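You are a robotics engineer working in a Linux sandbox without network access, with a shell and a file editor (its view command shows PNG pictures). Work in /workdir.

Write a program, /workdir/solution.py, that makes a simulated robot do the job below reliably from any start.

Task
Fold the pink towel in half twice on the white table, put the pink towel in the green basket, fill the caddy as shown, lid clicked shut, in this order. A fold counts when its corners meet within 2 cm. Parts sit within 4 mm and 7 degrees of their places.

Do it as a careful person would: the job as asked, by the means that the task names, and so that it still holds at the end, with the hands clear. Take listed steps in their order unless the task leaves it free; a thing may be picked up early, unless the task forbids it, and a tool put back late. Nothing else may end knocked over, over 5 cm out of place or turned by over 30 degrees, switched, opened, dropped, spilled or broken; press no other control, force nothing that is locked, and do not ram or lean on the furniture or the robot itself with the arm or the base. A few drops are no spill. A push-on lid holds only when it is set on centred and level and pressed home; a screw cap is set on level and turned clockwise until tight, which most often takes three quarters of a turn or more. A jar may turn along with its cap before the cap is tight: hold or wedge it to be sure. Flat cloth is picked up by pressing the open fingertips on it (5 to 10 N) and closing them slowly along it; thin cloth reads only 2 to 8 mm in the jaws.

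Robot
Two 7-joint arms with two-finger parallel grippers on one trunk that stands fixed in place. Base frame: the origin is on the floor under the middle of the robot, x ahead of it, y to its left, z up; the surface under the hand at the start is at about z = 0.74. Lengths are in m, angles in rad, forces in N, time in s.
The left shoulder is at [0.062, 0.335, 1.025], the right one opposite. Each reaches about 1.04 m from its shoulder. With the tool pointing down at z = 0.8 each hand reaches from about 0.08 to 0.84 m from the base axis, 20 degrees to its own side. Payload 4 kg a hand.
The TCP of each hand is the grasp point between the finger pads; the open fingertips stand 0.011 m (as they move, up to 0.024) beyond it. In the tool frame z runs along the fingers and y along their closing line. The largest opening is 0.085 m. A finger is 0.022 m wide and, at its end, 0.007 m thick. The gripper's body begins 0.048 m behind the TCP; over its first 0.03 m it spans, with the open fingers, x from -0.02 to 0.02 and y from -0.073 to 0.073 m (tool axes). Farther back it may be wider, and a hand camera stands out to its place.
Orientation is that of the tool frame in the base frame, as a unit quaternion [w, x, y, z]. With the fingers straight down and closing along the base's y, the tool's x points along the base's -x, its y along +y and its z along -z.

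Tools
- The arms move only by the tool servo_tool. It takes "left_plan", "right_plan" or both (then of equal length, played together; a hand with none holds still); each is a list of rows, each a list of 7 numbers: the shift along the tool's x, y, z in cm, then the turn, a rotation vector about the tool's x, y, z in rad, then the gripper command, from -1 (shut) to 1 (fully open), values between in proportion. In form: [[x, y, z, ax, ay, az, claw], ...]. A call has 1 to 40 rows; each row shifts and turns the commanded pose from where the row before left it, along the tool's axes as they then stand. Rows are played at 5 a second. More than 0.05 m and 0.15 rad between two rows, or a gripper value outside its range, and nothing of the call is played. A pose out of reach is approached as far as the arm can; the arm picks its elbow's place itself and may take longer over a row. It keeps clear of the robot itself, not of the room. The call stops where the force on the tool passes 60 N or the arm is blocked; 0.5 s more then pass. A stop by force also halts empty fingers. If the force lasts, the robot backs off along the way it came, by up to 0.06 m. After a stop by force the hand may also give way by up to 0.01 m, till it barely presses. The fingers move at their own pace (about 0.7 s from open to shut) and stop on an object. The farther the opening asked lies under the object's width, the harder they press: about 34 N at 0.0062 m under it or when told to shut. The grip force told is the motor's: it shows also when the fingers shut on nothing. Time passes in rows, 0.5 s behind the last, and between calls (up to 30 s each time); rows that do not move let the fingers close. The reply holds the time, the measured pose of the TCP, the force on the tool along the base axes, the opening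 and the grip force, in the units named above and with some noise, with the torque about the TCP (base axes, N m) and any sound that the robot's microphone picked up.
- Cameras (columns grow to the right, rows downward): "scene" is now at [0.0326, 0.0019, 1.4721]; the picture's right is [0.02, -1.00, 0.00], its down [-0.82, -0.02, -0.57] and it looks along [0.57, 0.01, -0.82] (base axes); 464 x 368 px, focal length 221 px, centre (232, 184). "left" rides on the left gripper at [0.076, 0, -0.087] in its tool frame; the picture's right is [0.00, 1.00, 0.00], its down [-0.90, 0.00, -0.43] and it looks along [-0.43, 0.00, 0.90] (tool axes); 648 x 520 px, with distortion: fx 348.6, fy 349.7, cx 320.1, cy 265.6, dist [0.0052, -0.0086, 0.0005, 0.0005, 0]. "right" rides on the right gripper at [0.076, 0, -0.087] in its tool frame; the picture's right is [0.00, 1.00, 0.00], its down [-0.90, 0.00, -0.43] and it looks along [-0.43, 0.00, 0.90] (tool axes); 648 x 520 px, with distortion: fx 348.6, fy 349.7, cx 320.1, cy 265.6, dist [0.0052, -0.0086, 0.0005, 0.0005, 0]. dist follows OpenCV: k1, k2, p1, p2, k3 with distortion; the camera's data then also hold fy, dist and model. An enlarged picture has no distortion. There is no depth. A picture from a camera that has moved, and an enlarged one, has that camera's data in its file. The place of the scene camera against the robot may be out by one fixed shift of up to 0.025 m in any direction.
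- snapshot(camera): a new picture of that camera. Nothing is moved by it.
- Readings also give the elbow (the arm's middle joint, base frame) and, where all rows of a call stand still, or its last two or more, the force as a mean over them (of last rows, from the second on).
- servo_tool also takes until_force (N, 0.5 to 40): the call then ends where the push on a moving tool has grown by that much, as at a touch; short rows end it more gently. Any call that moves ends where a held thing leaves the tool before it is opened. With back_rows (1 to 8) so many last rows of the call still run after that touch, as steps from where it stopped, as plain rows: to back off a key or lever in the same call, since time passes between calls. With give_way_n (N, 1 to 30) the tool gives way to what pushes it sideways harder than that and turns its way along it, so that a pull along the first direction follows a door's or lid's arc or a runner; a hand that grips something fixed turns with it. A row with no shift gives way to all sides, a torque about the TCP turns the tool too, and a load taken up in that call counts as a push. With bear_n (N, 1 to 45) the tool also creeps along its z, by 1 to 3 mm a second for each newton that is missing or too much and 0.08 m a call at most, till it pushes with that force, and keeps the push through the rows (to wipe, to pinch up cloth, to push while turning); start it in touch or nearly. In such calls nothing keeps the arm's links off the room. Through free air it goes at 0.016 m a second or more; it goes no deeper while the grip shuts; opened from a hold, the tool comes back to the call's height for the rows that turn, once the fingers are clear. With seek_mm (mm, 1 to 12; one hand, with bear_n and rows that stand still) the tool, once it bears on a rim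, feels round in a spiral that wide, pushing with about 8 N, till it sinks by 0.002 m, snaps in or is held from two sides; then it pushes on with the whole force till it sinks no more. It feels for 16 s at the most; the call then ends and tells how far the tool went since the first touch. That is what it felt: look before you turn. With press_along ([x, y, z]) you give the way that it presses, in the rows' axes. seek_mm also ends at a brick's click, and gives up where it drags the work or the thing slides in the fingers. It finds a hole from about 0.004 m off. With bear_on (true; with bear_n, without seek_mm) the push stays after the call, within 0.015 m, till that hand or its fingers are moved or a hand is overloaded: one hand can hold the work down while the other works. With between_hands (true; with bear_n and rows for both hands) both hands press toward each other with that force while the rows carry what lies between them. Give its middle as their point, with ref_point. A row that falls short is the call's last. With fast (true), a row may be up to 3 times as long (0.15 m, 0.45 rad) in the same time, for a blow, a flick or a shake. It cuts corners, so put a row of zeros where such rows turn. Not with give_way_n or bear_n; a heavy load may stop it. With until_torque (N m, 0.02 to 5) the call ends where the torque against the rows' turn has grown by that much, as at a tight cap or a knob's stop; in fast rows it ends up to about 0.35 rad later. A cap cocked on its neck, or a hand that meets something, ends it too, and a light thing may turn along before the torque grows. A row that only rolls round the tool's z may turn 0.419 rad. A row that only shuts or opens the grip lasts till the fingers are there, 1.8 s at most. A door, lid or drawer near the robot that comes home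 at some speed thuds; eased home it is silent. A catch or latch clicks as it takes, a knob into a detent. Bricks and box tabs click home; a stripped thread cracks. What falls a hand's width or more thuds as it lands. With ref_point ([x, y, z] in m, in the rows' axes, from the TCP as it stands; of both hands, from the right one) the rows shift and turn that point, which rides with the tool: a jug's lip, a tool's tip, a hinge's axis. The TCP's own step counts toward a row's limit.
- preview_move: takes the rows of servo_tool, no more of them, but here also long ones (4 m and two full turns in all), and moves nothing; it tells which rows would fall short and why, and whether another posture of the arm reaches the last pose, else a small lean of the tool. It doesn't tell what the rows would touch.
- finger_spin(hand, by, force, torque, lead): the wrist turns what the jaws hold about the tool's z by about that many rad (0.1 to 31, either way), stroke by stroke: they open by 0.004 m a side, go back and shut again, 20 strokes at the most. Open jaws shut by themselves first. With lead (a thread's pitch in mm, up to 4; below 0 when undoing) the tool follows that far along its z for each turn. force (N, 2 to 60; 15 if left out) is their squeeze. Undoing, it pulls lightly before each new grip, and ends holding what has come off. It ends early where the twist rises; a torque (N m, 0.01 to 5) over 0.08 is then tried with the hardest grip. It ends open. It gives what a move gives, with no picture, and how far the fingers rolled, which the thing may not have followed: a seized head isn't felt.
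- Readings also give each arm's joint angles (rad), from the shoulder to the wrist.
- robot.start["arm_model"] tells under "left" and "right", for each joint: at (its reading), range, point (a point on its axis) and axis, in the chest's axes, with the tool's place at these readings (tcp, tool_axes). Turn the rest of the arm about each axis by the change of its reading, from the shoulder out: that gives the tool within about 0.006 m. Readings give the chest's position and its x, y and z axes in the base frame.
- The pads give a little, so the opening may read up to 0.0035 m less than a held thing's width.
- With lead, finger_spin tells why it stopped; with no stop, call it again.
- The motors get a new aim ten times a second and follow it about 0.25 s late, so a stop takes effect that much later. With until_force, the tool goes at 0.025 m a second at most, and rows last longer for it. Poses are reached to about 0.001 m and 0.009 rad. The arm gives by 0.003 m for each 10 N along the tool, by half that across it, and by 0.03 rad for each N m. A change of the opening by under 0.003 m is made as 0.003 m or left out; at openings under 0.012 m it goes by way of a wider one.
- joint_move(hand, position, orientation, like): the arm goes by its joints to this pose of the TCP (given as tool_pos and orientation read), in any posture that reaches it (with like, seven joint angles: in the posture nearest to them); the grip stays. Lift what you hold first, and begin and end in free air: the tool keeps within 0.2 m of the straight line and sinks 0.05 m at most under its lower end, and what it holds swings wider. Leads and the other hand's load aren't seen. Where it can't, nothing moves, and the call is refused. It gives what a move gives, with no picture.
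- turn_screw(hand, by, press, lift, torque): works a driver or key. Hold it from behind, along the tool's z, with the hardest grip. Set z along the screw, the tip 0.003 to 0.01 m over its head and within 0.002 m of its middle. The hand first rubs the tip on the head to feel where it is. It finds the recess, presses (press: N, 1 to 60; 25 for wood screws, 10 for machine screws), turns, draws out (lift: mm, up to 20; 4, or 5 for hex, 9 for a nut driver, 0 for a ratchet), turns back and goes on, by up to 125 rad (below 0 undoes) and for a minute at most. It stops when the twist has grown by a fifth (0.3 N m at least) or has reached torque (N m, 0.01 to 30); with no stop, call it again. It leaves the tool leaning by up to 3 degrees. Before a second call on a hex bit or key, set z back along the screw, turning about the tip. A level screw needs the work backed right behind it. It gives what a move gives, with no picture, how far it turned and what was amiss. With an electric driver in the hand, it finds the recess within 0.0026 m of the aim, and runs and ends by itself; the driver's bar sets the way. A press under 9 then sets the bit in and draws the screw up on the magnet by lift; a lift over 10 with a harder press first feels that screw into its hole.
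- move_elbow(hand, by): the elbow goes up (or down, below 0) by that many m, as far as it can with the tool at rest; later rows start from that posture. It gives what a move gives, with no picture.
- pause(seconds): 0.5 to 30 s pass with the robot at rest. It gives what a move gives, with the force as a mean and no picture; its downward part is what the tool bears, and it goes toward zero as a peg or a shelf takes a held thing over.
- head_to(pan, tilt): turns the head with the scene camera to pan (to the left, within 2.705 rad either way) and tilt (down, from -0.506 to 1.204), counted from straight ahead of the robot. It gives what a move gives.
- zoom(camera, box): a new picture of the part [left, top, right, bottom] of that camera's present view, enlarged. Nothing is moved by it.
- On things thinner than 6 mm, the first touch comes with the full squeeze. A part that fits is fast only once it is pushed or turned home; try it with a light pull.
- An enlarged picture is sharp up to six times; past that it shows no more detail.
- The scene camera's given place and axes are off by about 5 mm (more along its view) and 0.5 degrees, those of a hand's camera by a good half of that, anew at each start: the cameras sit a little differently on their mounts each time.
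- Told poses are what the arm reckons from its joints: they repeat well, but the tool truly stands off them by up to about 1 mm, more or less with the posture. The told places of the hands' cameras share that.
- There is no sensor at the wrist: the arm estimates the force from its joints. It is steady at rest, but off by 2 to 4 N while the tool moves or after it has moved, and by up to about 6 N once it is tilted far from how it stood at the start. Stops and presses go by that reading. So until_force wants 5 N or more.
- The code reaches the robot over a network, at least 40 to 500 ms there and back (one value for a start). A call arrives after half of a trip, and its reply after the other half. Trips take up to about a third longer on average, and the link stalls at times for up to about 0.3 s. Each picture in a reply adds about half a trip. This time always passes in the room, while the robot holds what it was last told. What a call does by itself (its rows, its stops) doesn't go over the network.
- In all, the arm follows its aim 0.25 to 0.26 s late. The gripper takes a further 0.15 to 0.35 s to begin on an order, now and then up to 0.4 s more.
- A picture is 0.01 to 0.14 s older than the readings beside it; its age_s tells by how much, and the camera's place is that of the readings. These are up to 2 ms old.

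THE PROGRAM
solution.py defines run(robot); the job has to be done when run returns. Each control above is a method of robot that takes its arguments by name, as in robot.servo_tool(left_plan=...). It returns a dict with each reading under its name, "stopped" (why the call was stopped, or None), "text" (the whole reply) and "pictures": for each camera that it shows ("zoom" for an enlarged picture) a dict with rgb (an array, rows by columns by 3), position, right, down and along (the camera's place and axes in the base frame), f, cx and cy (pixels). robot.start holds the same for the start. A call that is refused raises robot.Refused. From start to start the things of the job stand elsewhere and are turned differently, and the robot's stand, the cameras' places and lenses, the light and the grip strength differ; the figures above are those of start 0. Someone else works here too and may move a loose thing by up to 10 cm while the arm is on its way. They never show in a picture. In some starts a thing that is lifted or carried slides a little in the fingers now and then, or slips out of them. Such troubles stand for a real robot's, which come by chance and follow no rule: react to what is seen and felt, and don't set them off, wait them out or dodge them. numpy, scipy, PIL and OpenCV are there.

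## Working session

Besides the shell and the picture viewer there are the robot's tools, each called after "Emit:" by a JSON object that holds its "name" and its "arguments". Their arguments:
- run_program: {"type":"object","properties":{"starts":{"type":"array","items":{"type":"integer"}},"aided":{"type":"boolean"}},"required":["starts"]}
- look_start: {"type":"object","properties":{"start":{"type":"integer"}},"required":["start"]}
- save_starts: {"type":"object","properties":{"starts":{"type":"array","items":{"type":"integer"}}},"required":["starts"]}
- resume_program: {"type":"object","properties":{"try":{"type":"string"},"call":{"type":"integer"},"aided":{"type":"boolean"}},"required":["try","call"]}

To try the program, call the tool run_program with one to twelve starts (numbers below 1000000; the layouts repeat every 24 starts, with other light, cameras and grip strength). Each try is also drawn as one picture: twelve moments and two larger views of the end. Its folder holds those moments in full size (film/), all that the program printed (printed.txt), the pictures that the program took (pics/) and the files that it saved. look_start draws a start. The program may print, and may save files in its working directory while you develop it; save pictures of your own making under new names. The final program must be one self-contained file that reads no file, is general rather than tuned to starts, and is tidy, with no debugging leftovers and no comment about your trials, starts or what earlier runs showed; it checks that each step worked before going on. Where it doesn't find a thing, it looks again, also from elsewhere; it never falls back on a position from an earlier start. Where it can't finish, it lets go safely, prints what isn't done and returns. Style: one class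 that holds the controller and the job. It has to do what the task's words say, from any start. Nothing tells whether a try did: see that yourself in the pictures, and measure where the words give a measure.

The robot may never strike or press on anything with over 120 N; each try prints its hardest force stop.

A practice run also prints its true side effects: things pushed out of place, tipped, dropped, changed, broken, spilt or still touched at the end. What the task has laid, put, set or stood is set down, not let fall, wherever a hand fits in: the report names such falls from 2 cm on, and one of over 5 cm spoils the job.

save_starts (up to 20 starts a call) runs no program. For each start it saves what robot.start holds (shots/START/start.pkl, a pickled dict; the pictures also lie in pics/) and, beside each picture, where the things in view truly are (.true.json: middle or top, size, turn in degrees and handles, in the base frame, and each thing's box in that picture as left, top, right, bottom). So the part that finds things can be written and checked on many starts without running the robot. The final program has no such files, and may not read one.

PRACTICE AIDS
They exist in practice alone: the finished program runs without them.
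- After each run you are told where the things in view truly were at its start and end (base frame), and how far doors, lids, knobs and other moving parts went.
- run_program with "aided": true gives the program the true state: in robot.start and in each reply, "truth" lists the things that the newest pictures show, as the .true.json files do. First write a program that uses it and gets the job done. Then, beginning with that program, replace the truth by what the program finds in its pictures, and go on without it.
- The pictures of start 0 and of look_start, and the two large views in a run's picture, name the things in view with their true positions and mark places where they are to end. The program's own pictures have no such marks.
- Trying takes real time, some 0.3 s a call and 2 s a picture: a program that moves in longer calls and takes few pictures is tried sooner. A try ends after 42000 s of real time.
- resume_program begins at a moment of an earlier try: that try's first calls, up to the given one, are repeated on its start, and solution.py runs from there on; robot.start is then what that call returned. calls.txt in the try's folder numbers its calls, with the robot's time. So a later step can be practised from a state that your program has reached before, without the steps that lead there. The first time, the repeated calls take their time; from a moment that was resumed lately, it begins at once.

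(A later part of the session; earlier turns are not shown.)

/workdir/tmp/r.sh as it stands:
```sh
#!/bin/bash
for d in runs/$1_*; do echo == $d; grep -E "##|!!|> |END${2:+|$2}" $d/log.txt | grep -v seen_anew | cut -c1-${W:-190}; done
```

Emit:
{"name": "run_program", "arguments": {"starts": [1,6,7,8,10,11,14,20], "aided": true}}

```text
start 1: the program ran to its end; ended at 1319 s after 586 calls; force stops 0; side effects: none; picture: runs/079_start1/film.png
truly, at the start (base frame, m): pink towel middle [0.495, 0.018, 0.767], its own corners [[0.517, 0.057, 0.743], [0.428, 0.078, 0.743], [0.444, -0.128, 0.743], [0.584, 0.009, 0.8]], 38% lying open; white table top [0.73, -0.31, 0.74], turned -90.0 degrees; green basket top [0.479, 0.34, 0.744], turned -94.0 degrees; wash caddy middle [0.582, -0.064, 0.758], turned -56.0 degrees; blue soap dish middle [0.448, -0.282, 0.754], turned -103.0 degrees; yellow soap middle [0.423, -0.392, 0.757], turned -103.0 degrees; red tooth mug middle [0.645, -0.296, 0.788], turned 26.0 degrees; toothpaste tube middle [0.569, -0.382, 0.806], turned 164.0 degrees; wooden comb middle [0.568, -0.426, 0.819], turned -103.0 degrees; orange toothbrush middle [0.617, -0.453, 0.833], turned -103.0 degrees; soap dish lid middle [0.536, -0.302, 0.755], turned -103.0 degrees; grey toiletries tray middle [0.529, -0.356, 0.762], turned -103.0 degrees; green basket middle [0.479, 0.34, 0.76], turned -94.0 degrees
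truly, at the end (base frame, m): pink towel middle [0.462, 0.346, 0.759], its own corners [[0.532, 0.275, 0.763], [0.523, 0.268, 0.753], [0.511, 0.262, 0.747], [0.527, 0.268, 0.77]], 25% lying open; white table top [0.73, -0.31, 0.74], turned -90.0 degrees; green basket top [0.479, 0.34, 0.744], turned -94.0 degrees; wash caddy middle [0.434, -0.697, 0.758], turned -89.0 degrees; blue soap dish middle [0.434, -0.626, 0.78], turned 91.0 degrees; red tooth mug middle [0.435, -0.707, 0.79], turned -63.0 degrees; toothpaste tube middle [0.434, -0.761, 0.808], turned 91.0 degrees; wooden comb middle [0.459, -0.799, 0.821], turned -89.0 degrees; orange toothbrush middle [0.414, -0.801, 0.835], turned -89.0 degrees; soap dish lid middle [0.434, -0.626, 0.795], turned 91.0 degrees; green basket middle [0.479, 0.34, 0.76], turned -94.0 degrees; yellow t-shirt middle [0.693, -0.92, 0.772], its own corners (two of the hem, then the upper outer ends) [[0.614, -0.925, 0.741], [0.686, -0.917, 0.741], [0.743, -1.019, 0.741], [0.639, -0.844, 0.741]], the middle of its top edge [0.777, -0.943, 0.745], 20% lying open
Setback with the towel: the towel does not lie as an even rectangle
The towel's corners lie 19 mm apart.
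The towel's corners lie 25 mm apart.
Not done: fold the towel twice so that its corners meet.

start 6: the program ran to its end; ended at 1237 s after 473 calls; force stops 0; side effects: hand towel is still touched; picture: runs/079_start6/film.png
truly, at the start (base frame, m): pink towel middle [0.543, 0.031, 0.758], its own corners [[0.572, 0.041, 0.743], [0.478, 0.12, 0.744], [0.476, -0.103, 0.743], [0.619, -0.069, 0.789]], 40% lying open; white table top [0.78, -0.26, 0.74], turned -90.0 degrees; green basket top [0.507, 0.388, 0.744], turned -86.0 degrees; wash caddy middle [0.665, 0.043, 0.758], turned 90.0 degrees; blue soap dish middle [0.462, -0.223, 0.754], turned -87.0 degrees; yellow soap middle [0.467, -0.336, 0.757], turned -87.0 degrees; red tooth mug middle [0.678, -0.228, 0.788], turned -132.0 degrees; toothpaste tube middle [0.547, -0.334, 0.806], turned -87.0 degrees; wooden comb middle [0.616, -0.331, 0.819], turned -87.0 degrees; orange toothbrush middle [0.67, -0.343, 0.833], turned -87.0 degrees; soap dish lid middle [0.558, -0.252, 0.755], turned 24.0 degrees; grey toiletries tray middle [0.559, -0.274, 0.762], turned -87.0 degrees; green basket middle [0.507, 0.388, 0.76], turned -86.0 degrees
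truly, at the end (base frame, m): pink towel middle [0.51, 0.216, 0.762], its own corners [[0.527, 0.306, 0.75], [0.523, 0.33, 0.747], [0.554, 0.112, 0.743], [0.507, 0.034, 0.743]], 39% lying open; green basket top [0.51, 0.384, 0.744], turned -85.0 degrees; wash caddy middle [0.468, -0.618, 0.758], turned -90.0 degrees; blue soap dish middle [0.462, -0.223, 0.754], turned -87.0 degrees; yellow soap middle [0.467, -0.336, 0.757], turned -87.0 degrees; red tooth mug middle [0.678, -0.228, 0.788], turned -132.0 degrees; toothpaste tube middle [0.547, -0.334, 0.806], turned -87.0 degrees; wooden comb middle [0.616, -0.331, 0.819], turned -87.0 degrees; orange toothbrush middle [0.67, -0.343, 0.833], turned -87.0 degrees; soap dish lid middle [0.558, -0.252, 0.755], turned 24.0 degrees; green basket middle [0.51, 0.384, 0.76], turned -85.0 degrees; grey toiletries tray middle [0.559, -0.274, 0.762], turned -87.0 degrees
Trying again: the caddy did not stay between the fingers
Setback with the towel: the towel slipped
The towel's corners lie 27 mm apart.
Setback with the towel: its corners do not meet
Setback with the towel: the towel does not lie as an even rectangle
Trying again: the towel slipped
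Trying again: the towel slipped
END SystemError('enough')

start 7: the program ran to its end; ended at 1381 s after 583 calls; force stops 0; side effects: none; picture: runs/079_start7/film.png
truly, at the start (base frame, m): pink towel middle [0.388, 0.041, 0.76], its own corners [[0.419, 0.046, 0.743], [0.33, 0.132, 0.746], [0.309, -0.09, 0.743], [0.497, -0.002, 0.78]], 37% lying open; white table top [0.68, -0.31, 0.74], turned -90.0 degrees; green basket top [0.416, 0.31, 0.744], turned -90.0 degrees; wash caddy middle [0.552, -0.029, 0.758], turned 25.0 degrees; blue soap dish middle [0.375, -0.265, 0.754], turned -90.0 degrees; yellow soap middle [0.375, -0.378, 0.757], turned -90.0 degrees; red tooth mug middle [0.508, -0.17, 0.784], turned 90.0 degrees; toothpaste tube middle [0.598, -0.304, 0.806], turned -127.0 degrees; wooden comb middle [0.524, -0.38, 0.819], turned -90.0 degrees; orange toothbrush middle [0.578, -0.395, 0.833], turned -90.0 degrees; soap dish lid middle [0.503, -0.28, 0.755], turned -58.0 degrees; grey toiletries tray middle [0.47, -0.32, 0.762], turned -90.0 degrees; green basket middle [0.416, 0.31, 0.76], turned -90.0 degrees; wash caddy leaflet middle [0.845, -0.039, 0.873], turned -89.0 degrees
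truly, at the end (base frame, m): pink towel middle [0.405, 0.323, 0.76], its own corners [[0.482, 0.257, 0.754], [0.479, 0.257, 0.748], [0.462, 0.25, 0.748], [0.457, 0.238, 0.758]], 27% lying open; white table top [0.68, -0.31, 0.74], turned -90.0 degrees; green basket top [0.416, 0.31, 0.744], turned -90.0 degrees; wash caddy middle [0.41, -0.654, 0.758], turned -90.0 degrees; blue soap dish middle [0.411, -0.583, 0.78], turned 90.0 degrees; red tooth mug middle [0.41, -0.663, 0.79], turned -89.0 degrees; toothpaste tube middle [0.411, -0.719, 0.808], turned 90.0 degrees; wooden comb middle [0.433, -0.757, 0.821], turned -90.0 degrees; orange toothbrush middle [0.388, -0.757, 0.835], turned -91.0 degrees; soap dish lid middle [0.411, -0.583, 0.795], turned 90.0 degrees; green basket middle [0.416, 0.31, 0.76], turned -90.0 degrees
The towel's corners lie 24 mm apart.
Setback with the towel: its corners do not meet
The towel's corners lie 26 mm apart.
The towel's corners lie 31 mm apart.
Not done: fold the towel twice so that its corners meet.

start 8: the program ran to its end; ended at 1375 s after 663 calls; force stops 0; side effects: none; picture: runs/079_start8/film.png
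truly, at the start (base frame, m): pink towel middle [0.6, -0.011, 0.763], its own corners [[0.637, -0.004, 0.743], [0.524, 0.063, 0.746], [0.547, -0.153, 0.773], [0.712, -0.018, 0.749]], 35% lying open; white table top [0.78, -0.31, 0.74], turned -90.0 degrees; green basket top [0.522, 0.251, 0.744], turned -90.0 degrees; wash caddy middle [0.65, -0.106, 0.758], turned 11.0 degrees; blue soap dish middle [0.487, -0.288, 0.754], turned -99.0 degrees; yellow soap middle [0.47, -0.4, 0.757], turned -99.0 degrees; red tooth mug middle [0.67, -0.316, 0.788], turned -99.0 degrees; toothpaste tube middle [0.695, -0.406, 0.806], turned -43.0 degrees; wooden comb middle [0.616, -0.424, 0.819], turned -99.0 degrees; orange toothbrush middle [0.667, -0.448, 0.833], turned -99.0 degrees; soap dish lid middle [0.576, -0.302, 0.755], turned -99.0 degrees; grey toiletries tray middle [0.573, -0.357, 0.762], turned -99.0 degrees; green basket middle [0.522, 0.251, 0.76], turned -90.0 degrees
truly, at the end (base frame, m): pink towel middle [0.506, 0.28, 0.76], its own corners [[0.563, 0.196, 0.747], [0.564, 0.206, 0.764], [0.587, 0.232, 0.757], [0.581, 0.211, 0.757]], 26% lying open; white table top [0.78, -0.31, 0.74], turned -90.0 degrees; green basket top [0.522, 0.263, 0.744], turned -90.0 degrees; wash caddy middle [0.486, -0.698, 0.758], turned -90.0 degrees; blue soap dish middle [0.487, -0.627, 0.78], turned 90.0 degrees; red tooth mug middle [0.487, -0.707, 0.79], turned 132.0 degrees; toothpaste tube middle [0.485, -0.763, 0.808], turned -91.0 degrees; wooden comb middle [0.509, -0.801, 0.821], turned -90.0 degrees; orange toothbrush middle [0.464, -0.802, 0.835], turned -90.0 degrees; soap dish lid middle [0.487, -0.627, 0.795], turned 90.0 degrees; green basket middle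 [0.522, 0.263, 0.76], turned -90.0 degrees; yellow t-shirt middle [0.743, -0.921, 0.772], its own corners (two of the hem, then the upper outer ends) [[0.664, -0.925, 0.741], [0.736, -0.917, 0.741], [0.792, -1.019, 0.741], [0.688, -0.844, 0.741]], the middle of its top edge [0.827, -0.944, 0.745], 20% lying open
Trying again: the towel's corner is gone
Trying again: the towel's corner is gone
The towel's corners lie 22 mm apart.
Setback with the towel: its corners do not meet
Setback with the towel: the towel slipped
The towel's corners lie 36 mm apart.
The towel's corners lie 44 mm apart.
Trying again: the soap did not stay between the fingers
Not done: fold the towel twice so that its corners meet.

start 10: the program ran to its end; ended at 919 s after 368 calls; force stops 0; side effects: none; picture: runs/079_start10/film.png
truly, at the start (base frame, m): pink towel middle [0.49, 0.111, 0.757], its own corners [[0.523, 0.123, 0.743], [0.433, 0.209, 0.745], [0.421, -0.016, 0.743], [0.603, 0.004, 0.745]], 42% lying open; white table top [0.73, -0.21, 0.74], turned -90.0 degrees; green basket top [0.456, 0.418, 0.744], turned -91.0 degrees; wash caddy middle [0.614, 0.115, 0.758], turned 109.0 degrees; blue soap dish middle [0.403, -0.202, 0.754], turned -85.0 degrees; yellow soap middle [0.414, -0.314, 0.757], turned -85.0 degrees; red tooth mug middle [0.616, -0.162, 0.788], turned 39.0 degrees; toothpaste tube middle [0.601, -0.075, 0.802], turned 174.0 degrees; wooden comb middle [0.557, -0.303, 0.819], turned -85.0 degrees; orange toothbrush middle [0.617, -0.312, 0.833], turned -85.0 degrees; soap dish lid middle [0.496, -0.223, 0.755], turned -169.0 degrees; grey toiletries tray middle [0.503, -0.248, 0.762], turned -85.0 degrees; green basket middle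 [0.456, 0.418, 0.76], turned -91.0 degrees
truly, at the end (base frame, m): pink towel middle [0.494, 0.11, 0.744], its own corners [[0.661, -0.019, 0.746], [0.596, 0.204, 0.743], [0.34, 0.241, 0.769], [0.326, 0.001, 0.745]], 95% lying open; white table top [0.73, -0.21, 0.74], turned -90.0 degrees; green basket top [0.456, 0.418, 0.744], turned -91.0 degrees; wash caddy middle [0.42, -0.589, 0.758], turned -90.0 degrees; blue soap dish middle [0.403, -0.202, 0.754], turned -85.0 degrees; yellow soap middle [0.414, -0.314, 0.757], turned -85.0 degrees; red tooth mug middle [0.57, -0.509, 0.784], turned -96.0 degrees; toothpaste tube middle [0.569, -0.607, 0.802], turned 90.0 degrees; wooden comb middle [0.557, -0.303, 0.819], turned -85.0 degrees; orange toothbrush middle [0.617, -0.312, 0.833], turned -85.0 degrees; soap dish lid middle [0.496, -0.223, 0.755], turned -169.0 degrees; grey toiletries tray middle [0.503, -0.248, 0.762], turned -85.0 degrees; wash caddy leaflet middle [0.908, 0.01, 0.873], turned -101.0 degrees
Setback with the towel: the towel does not lie as an even rectangle
Trying again: the towel slipped
Setback with the towel: the towel does not lie as an even rectangle
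Setback with the towel: the towel does not lie as an even rectangle
Stopped, because the towel could not be folded in time.
Not done: fold the towel twice so that its corners meet, put the towel in the basket, set in the soap dish, set in the soap, set in the lid, set in the mug, set in the toothpaste, set in the comb, set in the toothbrush, stand the comb and the toothbrush straight.

start 11: the program ran to its end; ended at 1326 s after 567 calls; force stops 0; side effects: none; picture: runs/079_start11/film.png
truly, at the start (base frame, m): pink towel middle [0.491, 0.061, 0.758], its own corners [[0.524, 0.069, 0.743], [0.433, 0.154, 0.745], [0.426, -0.07, 0.743], [0.528, -0.021, 0.8]], 38% lying open; white table top [0.73, -0.26, 0.74], turned -90.0 degrees; green basket top [0.463, 0.36, 0.744], turned -87.0 degrees; wash caddy middle [0.594, -0.021, 0.758], turned 58.0 degrees; blue soap dish middle [0.425, -0.261, 0.754], turned -90.0 degrees; yellow soap middle [0.425, -0.374, 0.757], turned -90.0 degrees; red tooth mug middle [0.641, -0.252, 0.788], turned 8.0 degrees; toothpaste tube middle [0.515, -0.379, 0.806], turned -124.0 degrees; wooden comb middle [0.573, -0.377, 0.819], turned -90.0 degrees; orange toothbrush middle [0.627, -0.392, 0.833], turned -90.0 degrees; soap dish lid middle [0.533, -0.296, 0.755], turned -96.0 degrees; grey toiletries tray middle [0.52, -0.316, 0.762], turned -90.0 degrees; green basket middle [0.463, 0.36, 0.76], turned -87.0 degrees; wash caddy leaflet middle [0.866, 0.01, 0.873], turned -106.0 degrees
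truly, at the end (base frame, m): pink towel middle [0.446, 0.379, 0.761], its own corners [[0.515, 0.316, 0.769], [0.521, 0.311, 0.761], [0.512, 0.321, 0.747], [0.5, 0.301, 0.76]], 25% lying open; white table top [0.73, -0.26, 0.74], turned -90.0 degrees; green basket top [0.463, 0.36, 0.744], turned -87.0 degrees; wash caddy middle [0.423, -0.652, 0.758], turned -90.0 degrees; blue soap dish middle [0.424, -0.581, 0.78], turned 90.0 degrees; red tooth mug middle [0.424, -0.662, 0.79], turned -82.0 degrees; toothpaste tube middle [0.424, -0.716, 0.808], turned 90.0 degrees; wooden comb middle [0.446, -0.754, 0.821], turned -90.0 degrees; orange toothbrush middle [0.401, -0.756, 0.835], turned -90.0 degrees; soap dish lid middle [0.424, -0.581, 0.795], turned 90.0 degrees; green basket middle [0.463, 0.36, 0.76], turned -87.0 degrees
Setback with the towel: the towel does not lie as an even rectangle
The towel's corners lie 21 mm apart.
The towel's corners lie 25 mm apart.
Not done: fold the towel twice so that its corners meet.

start 14: the program ran to its end; ended at 1441 s after 636 calls; force stops 0; side effects: none; picture: runs/079_start14/film.png
truly, at the start (base frame, m): pink towel middle [0.476, 0.126, 0.76], its own corners [[0.51, 0.124, 0.743], [0.421, 0.219, 0.748], [0.41, -0.001, 0.743], [0.566, 0.125, 0.75]], 32% lying open; white table top [0.73, -0.21, 0.74], turned -90.0 degrees; green basket top [0.489, 0.419, 0.744], turned -90.0 degrees; wash caddy middle [0.583, 0.039, 0.758], turned -166.0 degrees; blue soap dish middle [0.417, -0.201, 0.754], turned -93.0 degrees; yellow soap middle [0.411, -0.314, 0.757], turned -93.0 degrees; red tooth mug middle [0.6, -0.074, 0.784], turned -87.0 degrees; toothpaste tube middle [0.58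, -0.271, 0.806], turned 5.0 degrees; wooden comb middle [0.559, -0.323, 0.819], turned -93.0 degrees; orange toothbrush middle [0.613, -0.341, 0.833], turned -93.0 degrees; soap dish lid middle [0.507, -0.206, 0.755], turned -93.0 degrees; grey toiletries tray middle [0.509, -0.261, 0.762], turned -93.0 degrees; green basket middle [0.489, 0.419, 0.76], turned -90.0 degrees
truly, at the end (base frame, m): pink towel middle [0.465, 0.423, 0.758], its own corners [[0.521, 0.344, 0.747], [0.528, 0.351, 0.769], [0.542, 0.357, 0.759], [0.534, 0.354, 0.751]], 27% lying open; white table top [0.73, -0.21, 0.74], turned -90.0 degrees; green basket top [0.489, 0.419, 0.744], turned -90.0 degrees; wash caddy middle [0.447, -0.601, 0.758], turned -90.0 degrees; blue soap dish middle [0.448, -0.529, 0.78], turned 90.0 degrees; red tooth mug middle [0.447, -0.61, 0.79], turned 93.0 degrees; toothpaste tube middle [0.447, -0.664, 0.808], turned -90.0 degrees; wooden comb middle [0.471, -0.703, 0.821], turned -90.0 degrees; orange toothbrush middle [0.426, -0.703, 0.835], turned -90.0 degrees; soap dish lid middle [0.448, -0.529, 0.795], turned 90.0 degrees; green basket middle [0.489, 0.419, 0.76], turned -90.0 degrees; yellow t-shirt middle [0.693, -0.82, 0.772], its own corners (two of the hem, then the upper outer ends) [[0.614, -0.825, 0.741], [0.686, -0.817, 0.741], [0.743, -0.919, 0.741], [0.639, -0.744, 0.741]], the middle of its top edge [0.777, -0.843, 0.745], 20% lying open
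Setback with the towel: the towel does not lie as an even rectangle
The towel's corners lie 20 mm apart.
The towel's corners lie 24 mm apart.
Not done: fold the towel twice so that its corners meet.

start 20: the program ran to its end; ended at 1373 s after 559 calls; force stops 0; side effects: none; picture: runs/079_start20/film.png
truly, at the start (base frame, m): pink towel middle [0.47, 0.005, 0.76], its own corners [[0.494, 0.112, 0.743], [0.397, 0.062, 0.743], [0.414, -0.121, 0.743], [0.58, -0.093, 0.779]], 40% lying open; white table top [0.73, -0.31, 0.74], turned -90.0 degrees; green basket top [0.462, 0.342, 0.744], turned -91.0 degrees; wash caddy middle [0.582, 0.01, 0.758], turned 114.0 degrees; blue soap dish middle [0.426, -0.259, 0.754], turned -88.0 degrees; yellow soap middle [0.43, -0.372, 0.757], turned -88.0 degrees; red tooth mug middle [0.608, -0.283, 0.788], turned -92.0 degrees; toothpaste tube middle [0.51, -0.371, 0.806], turned -88.0 degrees; wooden comb middle [0.579, -0.368, 0.819], turned -88.0 degrees; orange toothbrush middle [0.633, -0.382, 0.833], turned -88.0 degrees; soap dish lid middle [0.516, -0.256, 0.755], turned -88.0 degrees; grey toiletries tray middle [0.523, -0.31, 0.762], turned -88.0 degrees; green basket middle [0.462, 0.342, 0.76], turned -91.0 degrees
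truly, at the end (base frame, m): pink towel middle [0.44, 0.341, 0.759], its own corners [[0.486, 0.257, 0.747], [0.494, 0.262, 0.767], [0.51, 0.27, 0.765], [0.509, 0.27, 0.757]], 26% lying open; white table top [0.73, -0.31, 0.74], turned -90.0 degrees; green basket top [0.462, 0.342, 0.744], turned -91.0 degrees; wash caddy middle [0.421, -0.649, 0.758], turned -90.0 degrees; blue soap dish middle [0.422, -0.577, 0.78], turned 89.0 degrees; yellow soap middle [0.422, -0.577, 0.787], turned -90.0 degrees; red tooth mug middle [0.608, -0.283, 0.788], turned -92.0 degrees; toothpaste tube middle [0.51, -0.371, 0.806], turned -88.0 degrees; wooden comb middle [0.579, -0.368, 0.819], turned -88.0 degrees; orange toothbrush middle [0.633, -0.382, 0.833], turned -88.0 degrees; soap dish lid middle [0.516, -0.256, 0.755], turned -88.0 degrees; grey toiletries tray middle [0.523, -0.31, 0.762], turned -88.0 degrees; green basket middle [0.462, 0.342, 0.76], turned -91.0 degrees; wash caddy leaflet middle [0.887, -0.082, 0.873], turned -97.0 degrees
The towel's corners lie 24 mm apart.
Setback with the towel: its corners do not meet
The towel's corners lie 32 mm apart.
Setback with the towel: its corners do not meet
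The towel's corners lie 21 mm apart.
The towel's corners lie 28 mm apart.
END SystemError('enough')
```

```bash
cd /workdir && W=210 tmp/r.sh 079 | grep -v "glance\|> \|## rect\|## flat" | head -150
```

```text
== runs/079_start1
[88 226s r1329]  ## parity 2 cycle 1 used 0.24
[116 316s r1725]  ## fold1 D-A [8 20 2] C-B [9 -2 13] AB 253
[143 403s r2308]  !! rectangle RuntimeError('the towel does not lie as an even rectangle')
[143 403s r2308]  ## fold2 gap 0.0853 A [76 -42 -168] A-D [23 12 -4]=26 B-C [30 20 2]=36 B-A [-4 -20 -9]=20 C-D [-11 -28 -15]=30 spread 52
[215 604s r3480]  ## parity 0 cycle 2 used 0.62
[243 690s r3857]  ## fold1 D-A [0 -3 7] C-B [-3 -6 5] AB 253
[265 765s r4297]  ## fold2 gap 0.0848 A [47 -108 -167] A-D [9 7 -5]=11 B-C [9 5 5]=10 B-A [-8 -7 -8]=11 C-D [-8 -5 -18]=9 spread 21
[284 800s r4396]  ## stage 0 measured 19.3 true 20.8 used 0.79
[310 851s r4949]  ## basket gap 0.0853 A [-3 52 -55] A-D [5 7 -7]=9 B-C [12 6 6]=13 B-A [-9 -7 -10]=11 C-D [-16 -6 -23]=17 spread 25
[310 851s r4949]  ## stage 1 measured 25.5 true 24.7 used 0.88
== runs/079_start10
[129 290s r1498]  ## parity 2 cycle 1 used 0.27
[157 380s r1896]  ## fold1 D-A [4 16 6] C-B [5 -4 12] AB 256
[175 437s r2188]  !! rectangle RuntimeError('the towel does not lie as an even rectangle')
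[175 437s r2188]  ## fold2 gap 0.0852 A [64 -51 -169] A-D [11 0 -7]=11 B-C [45 27 0]=52 B-A [30 2 -10]=30 C-D [-4 -25 -17]=25 spread 52
[206 514s r2623]     !! carry RuntimeError('the towel slipped')
[206 514s r2623]    !! lift_by RuntimeError('the towel slipped')
[322 794s r4731]  !! rectangle RuntimeError('the towel does not lie as an even rectangle')
[322 794s r4731]  ## parity 0 cycle 2 used 0.84
[368 919s r5980]  !! rectangle RuntimeError('the towel does not lie as an even rectangle')
[368 919s r5980]  ## parity 2 cycle 3 used 1.07
== runs/079_start11
[95 244s r1464]  ## parity 2 cycle 1 used 0.26
[123 335s r1841]  ## fold1 D-A [2 -7 4] C-B [2 -3 12] AB 256
[141 396s r2141]  !! rectangle RuntimeError('the towel does not lie as an even rectangle')
[141 396s r2141]  ## fold2 gap 0.0848 A [64 -55 -165] A-D [10 11 0]=15 B-C [46 25 0]=52 B-A [32 2 -14]=32 C-D [-4 -12 -14]=13 spread 52
[219 624s r3607]  ## parity 0 cycle 2 used 0.64
[248 716s r4012]  ## fold1 D-A [0 -7 4] C-B [-3 -7 5] AB 254
[270 789s r4498]  ## fold2 gap 0.0851 A [42 -106 -167] A-D [11 12 -1]=16 B-C [20 12 2]=23 B-A [6 -7 -10]=9 C-D [-3 -7 -13]=8 spread 24
[289 826s r4624]  ## stage 0 measured 21.4 true 23.6 used 0.83
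[319 886s r5201]  ## basket gap 0.0851 A [-7 45 -48] A-D [15 15 9]=21 B-C [9 -10 14]=13 B-A [6 -5 -8]=8 C-D [12 20 -13]=23 spread 23
[319 886s r5201]  ## stage 1 measured 24.9 true 23.3 used 0.93
== runs/079_start14
[107 263s r1381]  ## parity 2 cycle 1 used 0.25
[135 351s r1731]  ## fold1 D-A [-6 -7 1] C-B [-6 -1 5] AB 256
[153 411s r2055]  !! rectangle RuntimeError('the towel does not lie as an even rectangle')
[153 411s r2055]  ## fold2 gap 0.0851 A [93 -48 -179] A-D [30 23 -11]=38 B-C [13 4 3]=14 B-A [-33 -25 3]=41 C-D [-16 -6 -11]=17 spread 54
[292 807s r4790]  ## parity 2 cycle 2 used 0.86
[320 891s r5299]  ## fold1 D-A [-3 -5 5] C-B [-2 -7 6] AB 256
[342 961s r5766]  ## fold2 gap 0.0851 A [51 -111 -169] A-D [13 6 -8]=14 B-C [13 9 3]=16 B-A [-5 -3 -7]=6 C-D [-5 -6 -18]=8 spread 22
[361 994s r5879]  ## stage 0 measured 19.6 true 21.6 used 1.05
[387 1043s r6347]  ## basket gap 0.0851 A [-5 50 -59] A-D [14 6 -10]=15 B-C [13 10 4]=16 B-A [-8 -3 -8]=9 C-D [-7 -7 -22]=10 spread 25
[387 1043s r6347]  ## stage 1 measured 24.0 true 24.7 used 1.13
== runs/079_start20
[87 205s r1188]  ## parity 2 cycle 1 used 0.21
[115 288s r1557]  ## fold1 D-A [-4 -6 3] C-B [-5 -5 8] AB 255
[137 360s r1878]  ## fold2 gap 0.0851 A [51 -102 -170] A-D [21 12 -4]=24 B-C [21 12 2]=24 B-A [-1 -1 -7]=1 C-D [-1 -1 -13]=1 spread 26
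[156 395s r1955]  !! check_corners RuntimeError('its corners do not meet')
[156 395s r1955]  ## stage 0 measured 24.3 true 25.6 used 0.35
[226 582s r3172]  ## parity 0 cycle 2 used 0.57
[255 668s r3555]  ## fold1 D-A [-4 -10 2] C-B [-7 0 10] AB 253
[277 741s r3946]  ## fold2 gap 0.0847 A [52 -100 -162] A-D [26 15 5]=30 B-C [20 6 4]=21 B-A [-4 -8 -13]=9 C-D [2 1 -12]=2 spread 30
[296 772s r4023]  !! check_corners RuntimeError('its corners do not meet')
[296 772s r4023]  ## stage 0 measured 32.5 true 30.0 used 0.72
[371 979s r5925]  ## parity 2 cycle 3 used 1.06
[400 1069s r6474]  ## fold1 D-A [-2 -8 4] C-B [-3 -6 4] AB 253
[422 1142s r7036]  ## fold2 gap 0.0851 A [45 -108 -172] A-D [21 8 -1]=22 B-C [15 6 2]=16 B-A [-3 -3 -6]=4 C-D [3 -1 -9]=3 spread 22
[441 1173s r7146]  ## stage 0 measured 21.0 true 22.5 used 1.28
[467 1223s r7661]  ## basket gap 0.0851 A [1 52 -53] A-D [16 8 -2]=18 B-C [23 13 10]=26 B-A [-1 0 -8]=1 C-D [-8 -5 -20]=9 spread 27
[467 1223s r7661]  ## stage 1 measured 27.5 true 27.3 used 1.37
[559 1373s r8101]    !! close_in SystemError('enough')
[559 1373s r8101]   !! pick SystemError('enough')
[559 1373s r8101]  !! fill SystemError('enough')
[559 1373s r8101]  END Traceback (most recent call last):
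== runs/079_start6
[43 87s r410]   !! pick RuntimeError('the caddy did not stay between the fingers')
[70 158s r720]    !! carry RuntimeError('the towel slipped')
[70 158s r720]   !! trail RuntimeError('the towel slipped')
[70 158s r720]  !! opposite_corner RuntimeError('the towel slipped')
[141 353s r2071]  ## parity 2 cycle 1 used 0.37
[169 438s r2450]  ## fold1 D-A [-3 3 6] C-B [1 -4 11] AB 256
[191 504s r2769]  ## fold2 gap 0.0852 A [45 -108 -162] A-D [25 12 3]=28 B-C [13 3 5]=13 B-A [-2 -16 -12]=16 C-D [10 -7 -14]=12 spread 28
[210 537s r2848]  !! check_corners RuntimeError('its corners do not meet')
[210 537s r2848]  ## stage 0 measured 27.4 true 27.7 used 0.51
[270 694s r3901]  ## parity 0 cycle 2 used 0.70
[298 783s r4434]  ## fold1 D-A [4 -2 9] C-B [-3 -3 6] AB 250
[316 842s r4916]  !! rectangle RuntimeError('the towel does not lie as an even rectangle')
[316 842s r4916]  ## fold2 gap 0.0852 A [60 -60 -169] A-D [6 10 -6]=12 B-C [28 16 0]=32 B-A [29 6 -11]=30 C-D [7 0 -17]=7 spread 38
[373 989s r6089]     !! carry RuntimeError('the towel slipped')
[373 989s r6089]    !! lift_by RuntimeError('the towel slipped')
[463 1210s r7986]     !! carry RuntimeError('the towel slipped')
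[463 1210s r7986]    !! lift_by RuntimeError('the towel slipped')
[473 1237s r8112]      !! gather SystemError('enough')
[473 1237s r8112]     !! take_corners SystemError('enough')
[473 1237s r8112]    !! lift_by SystemError('enough')
[473 1237s r8112]   !! lift_towel SystemError('enough')
[473 1237s r8112]  !! opposite_corner SystemError('enough')
[473 1237s r8112]  !! hands_free SystemError('enough')
[473 1237s r8112]  END Traceback (most recent call last):
== runs/079_start7
[107 273s r1642]  ## parity 2 cycle 1 used 0.29
[136 366s r2034]  ## fold1 D-A [0 8 6] C-B [-3 -5 12] AB 252
[158 445s r2431]  ## fold2 gap 0.0848 A [43 -106 -169] A-D [16 7 -5]=17 B-C [21 12 3]=24 B-A [-1 -4 -8]=4 C-D [-6 -9 -16]=11 spread 27
[177 481s r2511]  !! check_corners RuntimeError('its corners do not meet')
[177 481s r2511]  ## stage 0 measured 24.1 true 27.2 used 0.45
[239 669s r3823]  ## parity 0 cycle 2 used 0.68
[268 762s r4319]  ## fold1 D-A [-3 -7 4] C-B [-9 -2 7] AB 253
[290 840s r4909]  ## fold2 gap 0.0852 A [49 -105 -170] A-D [22 14 -6]=26 B-C [18 9 1]=20 B-A [-5 -2 -9]=5 C-D [-1 3 -16]=3 spread 26
[309 878s r5036]  ## stage 0 measured 25.8 true 26.1 used 0.90
[335 935s r5520]  ## basket gap 0.0852 A [-0 65 -64] A-D [25 19 -4]=31 B-C [17 7 0]=18 B-A [-3 0 -6]=3 C-D [5 12 -10]=13 spread 31
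[335 935s r5520]  ## stage 1 measured 31.5 true 31.4 used 0.99
== runs/079_start8
[50 96s r258]    !! take_corners RuntimeError("the towel's corner is gone")
[50 96s r258]   !! lift_by RuntimeError("the towel's corner is gone")
[56 109s r289]    !! take_corners RuntimeError("the towel's corner is gone")
[56 109s r289]   !! lift_by RuntimeError("the towel's corner is gone")
[160 356s r2037]  ## parity 2 cycle 1 used 0.36
[187 438s r2378]  ## fold1 D-A [-5 -8 2] C-B [-5 -3 12] AB 255
[209 504s r2719]  ## fold2 gap 0.0851 A [47 -112 -168] A-D [18 10 -3]=21 B-C [11 6 7]=13 B-A [-6 -3 -5]=7 C-D [1 1 -15]=1 spread 21
[228 533s r2794]  !! check_corners RuntimeError('its corners do not meet')
[228 533s r2794]  ## stage 0 measured 21.6 true 20.6 used 0.50
[235 548s r2878]    !! carry RuntimeError('the towel slipped')
[235 548s r2878]   !! lift_by RuntimeError('the towel slipped')
[235 548s r2878]  !! hang_anew RuntimeError('the towel slipped')
[303 735s r4203]  ## parity 2 cycle 2 used 0.75
[330 826s r4795]  ## fold1 D-A [-3 -9 3] C-B [-5 -6 4] AB 252
[352 891s r5247]  ## fold2 gap 0.0848 A [42 -102 -163] A-D [21 17 3]=27 B-C [11 9 8]=14 B-A [-3 -19 -9]=19 C-D [7 -11 -14]=13 spread 31
[371 924s r5344]  ## stage 0 measured 35.6 true 31.3 used 0.95
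[397 972s r5789]  ## basket gap 0.0851 A [-0 82 -61] A-D [23 26 -7]=35 B-C [18 15 10]=23 B-A [-6 -21 0]=22 C-D [-1 -10 -17]=10 spread 43
[397 972s r5789]  ## stage 1 measured 43.8 true 43.3 used 1.03
[468 1092s r6191]   !! pick RuntimeError('the soap did not stay between the fingers')
```

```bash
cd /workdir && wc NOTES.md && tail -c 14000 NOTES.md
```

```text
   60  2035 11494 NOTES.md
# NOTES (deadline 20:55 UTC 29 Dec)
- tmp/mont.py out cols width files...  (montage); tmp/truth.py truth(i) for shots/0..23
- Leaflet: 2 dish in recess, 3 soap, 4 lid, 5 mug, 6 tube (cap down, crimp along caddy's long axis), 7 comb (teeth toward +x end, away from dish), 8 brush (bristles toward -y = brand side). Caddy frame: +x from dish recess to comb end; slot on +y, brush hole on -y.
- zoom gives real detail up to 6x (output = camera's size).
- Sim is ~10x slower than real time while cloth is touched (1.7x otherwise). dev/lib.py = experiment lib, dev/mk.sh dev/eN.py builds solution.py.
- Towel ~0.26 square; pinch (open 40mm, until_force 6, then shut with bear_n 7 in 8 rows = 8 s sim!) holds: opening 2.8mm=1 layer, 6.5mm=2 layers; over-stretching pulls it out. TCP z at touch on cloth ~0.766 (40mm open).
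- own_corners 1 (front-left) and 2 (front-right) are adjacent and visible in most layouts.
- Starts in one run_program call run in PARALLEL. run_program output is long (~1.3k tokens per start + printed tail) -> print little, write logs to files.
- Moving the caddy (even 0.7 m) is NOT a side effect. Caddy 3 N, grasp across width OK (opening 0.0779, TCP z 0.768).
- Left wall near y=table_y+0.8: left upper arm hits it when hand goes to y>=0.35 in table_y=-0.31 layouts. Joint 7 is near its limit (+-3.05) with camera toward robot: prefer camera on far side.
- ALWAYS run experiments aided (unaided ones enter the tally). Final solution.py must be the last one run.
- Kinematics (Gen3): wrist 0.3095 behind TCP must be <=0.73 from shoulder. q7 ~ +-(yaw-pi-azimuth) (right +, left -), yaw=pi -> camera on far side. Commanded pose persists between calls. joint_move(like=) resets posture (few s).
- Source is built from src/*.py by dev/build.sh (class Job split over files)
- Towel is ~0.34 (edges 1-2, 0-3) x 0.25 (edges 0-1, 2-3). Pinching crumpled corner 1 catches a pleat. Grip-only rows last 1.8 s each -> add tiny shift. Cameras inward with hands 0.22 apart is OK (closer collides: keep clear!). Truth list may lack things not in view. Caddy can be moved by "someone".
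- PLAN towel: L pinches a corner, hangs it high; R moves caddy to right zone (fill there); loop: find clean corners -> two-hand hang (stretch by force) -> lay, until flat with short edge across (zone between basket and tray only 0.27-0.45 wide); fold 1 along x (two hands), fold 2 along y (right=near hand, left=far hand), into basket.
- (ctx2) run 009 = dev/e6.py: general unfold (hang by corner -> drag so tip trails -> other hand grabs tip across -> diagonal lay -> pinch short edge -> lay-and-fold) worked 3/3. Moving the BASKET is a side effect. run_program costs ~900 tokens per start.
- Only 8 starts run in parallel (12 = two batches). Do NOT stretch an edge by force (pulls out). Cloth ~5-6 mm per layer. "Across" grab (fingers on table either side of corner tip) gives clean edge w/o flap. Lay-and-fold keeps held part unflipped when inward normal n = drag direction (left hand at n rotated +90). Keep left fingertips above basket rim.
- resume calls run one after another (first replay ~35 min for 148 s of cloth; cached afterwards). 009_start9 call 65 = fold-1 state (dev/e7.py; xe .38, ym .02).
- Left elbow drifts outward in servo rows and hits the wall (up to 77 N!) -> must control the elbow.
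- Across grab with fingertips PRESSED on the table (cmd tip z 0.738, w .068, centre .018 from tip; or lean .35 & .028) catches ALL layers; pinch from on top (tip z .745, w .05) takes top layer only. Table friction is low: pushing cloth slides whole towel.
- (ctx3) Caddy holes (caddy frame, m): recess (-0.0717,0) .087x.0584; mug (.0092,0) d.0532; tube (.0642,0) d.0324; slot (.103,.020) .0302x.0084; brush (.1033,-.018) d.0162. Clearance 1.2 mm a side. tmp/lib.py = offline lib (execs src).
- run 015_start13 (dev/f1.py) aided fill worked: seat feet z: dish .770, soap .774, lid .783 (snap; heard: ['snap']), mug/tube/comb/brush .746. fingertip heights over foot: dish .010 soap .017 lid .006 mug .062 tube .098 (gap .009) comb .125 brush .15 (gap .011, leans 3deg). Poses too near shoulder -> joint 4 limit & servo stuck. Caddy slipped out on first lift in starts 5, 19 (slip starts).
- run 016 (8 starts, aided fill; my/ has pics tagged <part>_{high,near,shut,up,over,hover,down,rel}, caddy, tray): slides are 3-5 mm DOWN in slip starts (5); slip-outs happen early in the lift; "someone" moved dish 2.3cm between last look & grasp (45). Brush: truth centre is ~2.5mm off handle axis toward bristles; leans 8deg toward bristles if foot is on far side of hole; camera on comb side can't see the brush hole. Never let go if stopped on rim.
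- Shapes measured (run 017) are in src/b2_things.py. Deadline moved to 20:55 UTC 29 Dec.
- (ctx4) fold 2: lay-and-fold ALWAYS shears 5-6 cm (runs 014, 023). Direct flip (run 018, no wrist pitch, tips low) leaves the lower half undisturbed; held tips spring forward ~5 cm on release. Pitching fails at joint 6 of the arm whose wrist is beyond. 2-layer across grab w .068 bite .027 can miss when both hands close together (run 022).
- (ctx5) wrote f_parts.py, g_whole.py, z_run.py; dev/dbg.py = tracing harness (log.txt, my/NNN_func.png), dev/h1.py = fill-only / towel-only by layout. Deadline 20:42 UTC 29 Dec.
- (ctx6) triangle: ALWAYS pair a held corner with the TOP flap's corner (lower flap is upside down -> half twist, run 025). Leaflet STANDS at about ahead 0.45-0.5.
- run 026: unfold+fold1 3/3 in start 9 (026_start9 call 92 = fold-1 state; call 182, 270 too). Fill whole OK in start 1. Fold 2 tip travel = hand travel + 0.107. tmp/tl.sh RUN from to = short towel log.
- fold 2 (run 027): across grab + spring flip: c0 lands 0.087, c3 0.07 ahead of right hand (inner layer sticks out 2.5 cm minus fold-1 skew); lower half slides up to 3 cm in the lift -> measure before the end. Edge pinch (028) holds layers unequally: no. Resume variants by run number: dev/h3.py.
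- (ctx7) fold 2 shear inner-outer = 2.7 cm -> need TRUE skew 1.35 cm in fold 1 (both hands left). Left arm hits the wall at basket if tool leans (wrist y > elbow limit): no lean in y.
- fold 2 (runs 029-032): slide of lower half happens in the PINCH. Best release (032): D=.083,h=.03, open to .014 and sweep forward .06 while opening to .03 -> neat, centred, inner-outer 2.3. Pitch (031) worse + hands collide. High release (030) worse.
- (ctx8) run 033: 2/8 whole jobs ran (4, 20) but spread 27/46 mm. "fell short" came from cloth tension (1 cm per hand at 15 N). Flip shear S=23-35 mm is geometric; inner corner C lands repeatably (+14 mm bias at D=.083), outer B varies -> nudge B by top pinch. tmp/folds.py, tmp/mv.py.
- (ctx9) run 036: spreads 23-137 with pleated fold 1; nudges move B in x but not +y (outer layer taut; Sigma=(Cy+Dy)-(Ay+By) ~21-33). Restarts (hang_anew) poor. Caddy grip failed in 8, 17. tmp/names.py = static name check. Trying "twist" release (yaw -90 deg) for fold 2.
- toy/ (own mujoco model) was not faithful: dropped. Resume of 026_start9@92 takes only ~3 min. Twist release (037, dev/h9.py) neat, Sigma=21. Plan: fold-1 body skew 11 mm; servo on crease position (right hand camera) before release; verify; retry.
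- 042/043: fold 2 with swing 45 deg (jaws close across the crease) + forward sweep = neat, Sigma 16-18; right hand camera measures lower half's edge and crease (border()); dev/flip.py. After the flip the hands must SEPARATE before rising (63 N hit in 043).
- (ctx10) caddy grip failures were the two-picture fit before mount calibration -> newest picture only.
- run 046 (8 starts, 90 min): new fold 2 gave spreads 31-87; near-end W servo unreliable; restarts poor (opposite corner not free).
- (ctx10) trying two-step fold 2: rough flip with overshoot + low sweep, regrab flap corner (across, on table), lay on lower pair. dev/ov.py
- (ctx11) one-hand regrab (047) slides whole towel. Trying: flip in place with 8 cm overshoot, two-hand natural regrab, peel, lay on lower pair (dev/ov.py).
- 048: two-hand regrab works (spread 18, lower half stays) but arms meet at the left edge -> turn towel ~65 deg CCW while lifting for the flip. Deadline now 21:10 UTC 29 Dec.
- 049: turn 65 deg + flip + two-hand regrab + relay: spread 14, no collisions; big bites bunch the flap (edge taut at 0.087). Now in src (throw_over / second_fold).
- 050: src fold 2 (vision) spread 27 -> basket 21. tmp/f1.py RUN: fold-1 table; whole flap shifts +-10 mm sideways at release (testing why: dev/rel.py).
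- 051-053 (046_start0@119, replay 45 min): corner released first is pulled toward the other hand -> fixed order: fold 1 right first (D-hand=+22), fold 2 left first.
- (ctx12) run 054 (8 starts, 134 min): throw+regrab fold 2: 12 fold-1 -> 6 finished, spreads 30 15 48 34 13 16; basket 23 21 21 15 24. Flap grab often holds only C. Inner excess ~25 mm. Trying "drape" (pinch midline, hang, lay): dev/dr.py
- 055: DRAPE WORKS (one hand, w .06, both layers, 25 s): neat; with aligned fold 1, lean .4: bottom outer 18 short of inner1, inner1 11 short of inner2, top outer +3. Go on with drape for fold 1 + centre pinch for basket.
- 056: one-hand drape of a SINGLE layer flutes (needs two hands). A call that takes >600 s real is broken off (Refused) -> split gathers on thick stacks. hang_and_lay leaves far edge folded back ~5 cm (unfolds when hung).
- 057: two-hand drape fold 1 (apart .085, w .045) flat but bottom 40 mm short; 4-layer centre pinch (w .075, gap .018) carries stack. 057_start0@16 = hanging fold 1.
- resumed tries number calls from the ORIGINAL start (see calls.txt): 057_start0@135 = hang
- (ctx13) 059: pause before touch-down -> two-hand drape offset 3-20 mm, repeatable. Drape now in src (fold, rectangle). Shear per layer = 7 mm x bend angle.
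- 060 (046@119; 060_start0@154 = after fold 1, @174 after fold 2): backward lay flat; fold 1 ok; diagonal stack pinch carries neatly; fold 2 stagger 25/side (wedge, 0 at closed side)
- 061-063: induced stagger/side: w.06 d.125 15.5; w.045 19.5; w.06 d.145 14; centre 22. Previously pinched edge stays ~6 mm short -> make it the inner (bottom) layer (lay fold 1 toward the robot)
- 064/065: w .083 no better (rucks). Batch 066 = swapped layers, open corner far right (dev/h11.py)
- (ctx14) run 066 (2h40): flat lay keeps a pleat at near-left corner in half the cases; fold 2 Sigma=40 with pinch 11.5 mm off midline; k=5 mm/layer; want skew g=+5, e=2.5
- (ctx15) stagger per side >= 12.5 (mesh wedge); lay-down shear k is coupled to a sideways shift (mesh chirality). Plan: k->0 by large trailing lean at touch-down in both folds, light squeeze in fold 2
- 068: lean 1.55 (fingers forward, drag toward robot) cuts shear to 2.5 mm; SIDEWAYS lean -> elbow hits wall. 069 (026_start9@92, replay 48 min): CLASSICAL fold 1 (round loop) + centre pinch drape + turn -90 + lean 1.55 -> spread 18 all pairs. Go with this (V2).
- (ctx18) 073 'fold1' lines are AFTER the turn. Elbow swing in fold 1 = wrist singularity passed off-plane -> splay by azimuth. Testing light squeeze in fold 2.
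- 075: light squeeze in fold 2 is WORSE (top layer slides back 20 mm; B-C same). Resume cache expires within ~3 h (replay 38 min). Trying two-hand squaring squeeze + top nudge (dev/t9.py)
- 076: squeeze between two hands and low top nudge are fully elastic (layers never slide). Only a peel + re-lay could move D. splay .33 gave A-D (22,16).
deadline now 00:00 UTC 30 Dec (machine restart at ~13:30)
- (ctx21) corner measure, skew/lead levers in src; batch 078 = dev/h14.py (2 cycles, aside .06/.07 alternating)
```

```bash
cd /workdir && ls -lt dev/*.py | head -70; ls toy | head -50; ls runs | sed 's/_.*//' | uniq -c | tr '\n' ' '
```

```text
-rw-r--r-- 1 agent agent 1336 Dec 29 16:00 dev/h15.py
-rw-r--r-- 1 agent agent 1600 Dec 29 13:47 dev/h14.py
-rw-r--r-- 1 agent agent 6974 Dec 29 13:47 dev/dbg.py
-rw-r--r-- 1 agent agent 1438 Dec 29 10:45 dev/h13.py
-rw-r--r-- 1 agent agent 2138 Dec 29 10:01 dev/t9.py
-rw-r--r-- 1 agent agent  788 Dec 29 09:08 dev/t8.py
-rw-r--r-- 1 agent agent 1919 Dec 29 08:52 dev/k1.py
-rw-r--r-- 1 agent agent 1393 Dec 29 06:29 dev/h12.py
-rw-r--r-- 1 agent agent  765 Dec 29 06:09 dev/t7.py
-rw-r--r-- 1 agent agent  934 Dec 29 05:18 dev/t6.py
-rw-r--r-- 1 agent agent  739 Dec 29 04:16 dev/t5.py
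-rw-r--r-- 1 agent agent 4754 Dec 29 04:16 dev/tw.py
-rw-r--r-- 1 agent agent  805 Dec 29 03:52 dev/t4.py
-rw-r--r-- 1 agent agent   89 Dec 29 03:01 dev/t3.py
-rw-r--r-- 1 agent agent  464 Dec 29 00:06 dev/h11.py
-rw-r--r-- 1 agent agent 1020 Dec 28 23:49 dev/t2.py
-rw-r--r-- 1 agent agent  420 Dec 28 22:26 dev/t1.py
-rw-r--r-- 1 agent agent 1207 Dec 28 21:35 dev/dr2.py
-rw-r--r-- 1 agent agent 3382 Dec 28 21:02 dev/dr.py
-rw-r--r-- 1 agent agent 1232 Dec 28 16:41 dev/h10.py
-rw-r--r-- 1 agent agent   52 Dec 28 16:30 dev/var.py
-rw-r--r-- 1 agent agent 1908 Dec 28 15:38 dev/rel.py
-rw-r--r-- 1 agent agent  155 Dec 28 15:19 dev/h9.py
-rw-r--r-- 1 agent agent 3978 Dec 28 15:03 dev/ov.py
-rw-r--r-- 1 agent agent 3727 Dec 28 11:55 dev/flip.py
-rw-r--r-- 1 agent agent 2420 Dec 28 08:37 dev/h8.py
-rw-r--r-- 1 agent agent 2166 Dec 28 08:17 dev/h7.py
-rw-r--r-- 1 agent agent  583 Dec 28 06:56 dev/h6.py
-rw-r--r-- 1 agent agent 2555 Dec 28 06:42 dev/h5.py
-rw-r--r-- 1 agent agent  470 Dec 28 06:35 dev/h4.py
-rw-r--r-- 1 agent agent 3000 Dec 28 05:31 dev/h3.py
-rw-r--r-- 1 agent agent  813 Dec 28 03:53 dev/h1.py
-rw-r--r-- 1 agent agent 1171 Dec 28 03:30 dev/h2.py
-rw-r--r-- 1 agent agent 3209 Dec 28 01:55 dev/g2.py
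-rw-r--r-- 1 agent agent 1801 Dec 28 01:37 dev/g1.py
-rw-r--r-- 1 agent agent 2476 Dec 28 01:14 dev/f2.py
-rw-r--r-- 1 agent agent 5701 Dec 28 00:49 dev/f1.py
-rw-r--r-- 1 agent agent 2226 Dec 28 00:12 dev/e9.py
-rw-r--r-- 1 agent agent 1117 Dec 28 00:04 dev/e8.py
-rw-r--r-- 1 agent agent 1890 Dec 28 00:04 dev/cl2.py
-rw-r--r-- 1 agent agent 2399 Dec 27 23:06 dev/e7.py
-rw-r--r-- 1 agent agent 6140 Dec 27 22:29 dev/e6.py
-rw-r--r-- 1 agent agent 3675 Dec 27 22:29 dev/cl.py
-rw-r--r-- 1 agent agent 2441 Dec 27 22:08 dev/e5.py
-rw-r--r-- 1 agent agent 4969 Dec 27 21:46 dev/e4.py
-rw-r--r-- 1 agent agent 2898 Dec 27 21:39 dev/lib.py
-rw-r--r-- 1 agent agent 2535 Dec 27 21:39 dev/e3.py
-rw-r--r-- 1 agent agent 1662 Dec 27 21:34 dev/e2.py
-rw-r--r-- 1 agent agent 1337 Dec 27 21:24 dev/e1.py
cloth.py
ops.py
t1.py
      1 003       1 004       4 005       1 006       8 007       6 008      12 009       1 010       1 011       1 012       1 013       1 014       8 015       8 016       1 017       1 018       1 019       1 020       1 021       1 022       1 023       8 024       1 025       8 026       1 027       1 028       1 029       1 030       1 031       1 032       8 033       1 034       8 035       8 036       1 037       1 038       1 039       1 040       1 041       1 042       1 043       1 044       1 045       8 046       1 047       1 048       1 049       1 050       1 051       1 052       1 053       8 054       1 055       1 056       1 057       1 058       1 059       1 060       1 061       1 062       1 063       1 064       1 065       8 066       1 067       1 068       1 069       1 070       1 071       1 072       8 073       8 074       1 075       1 076       8 077       8 078       8 079 
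```

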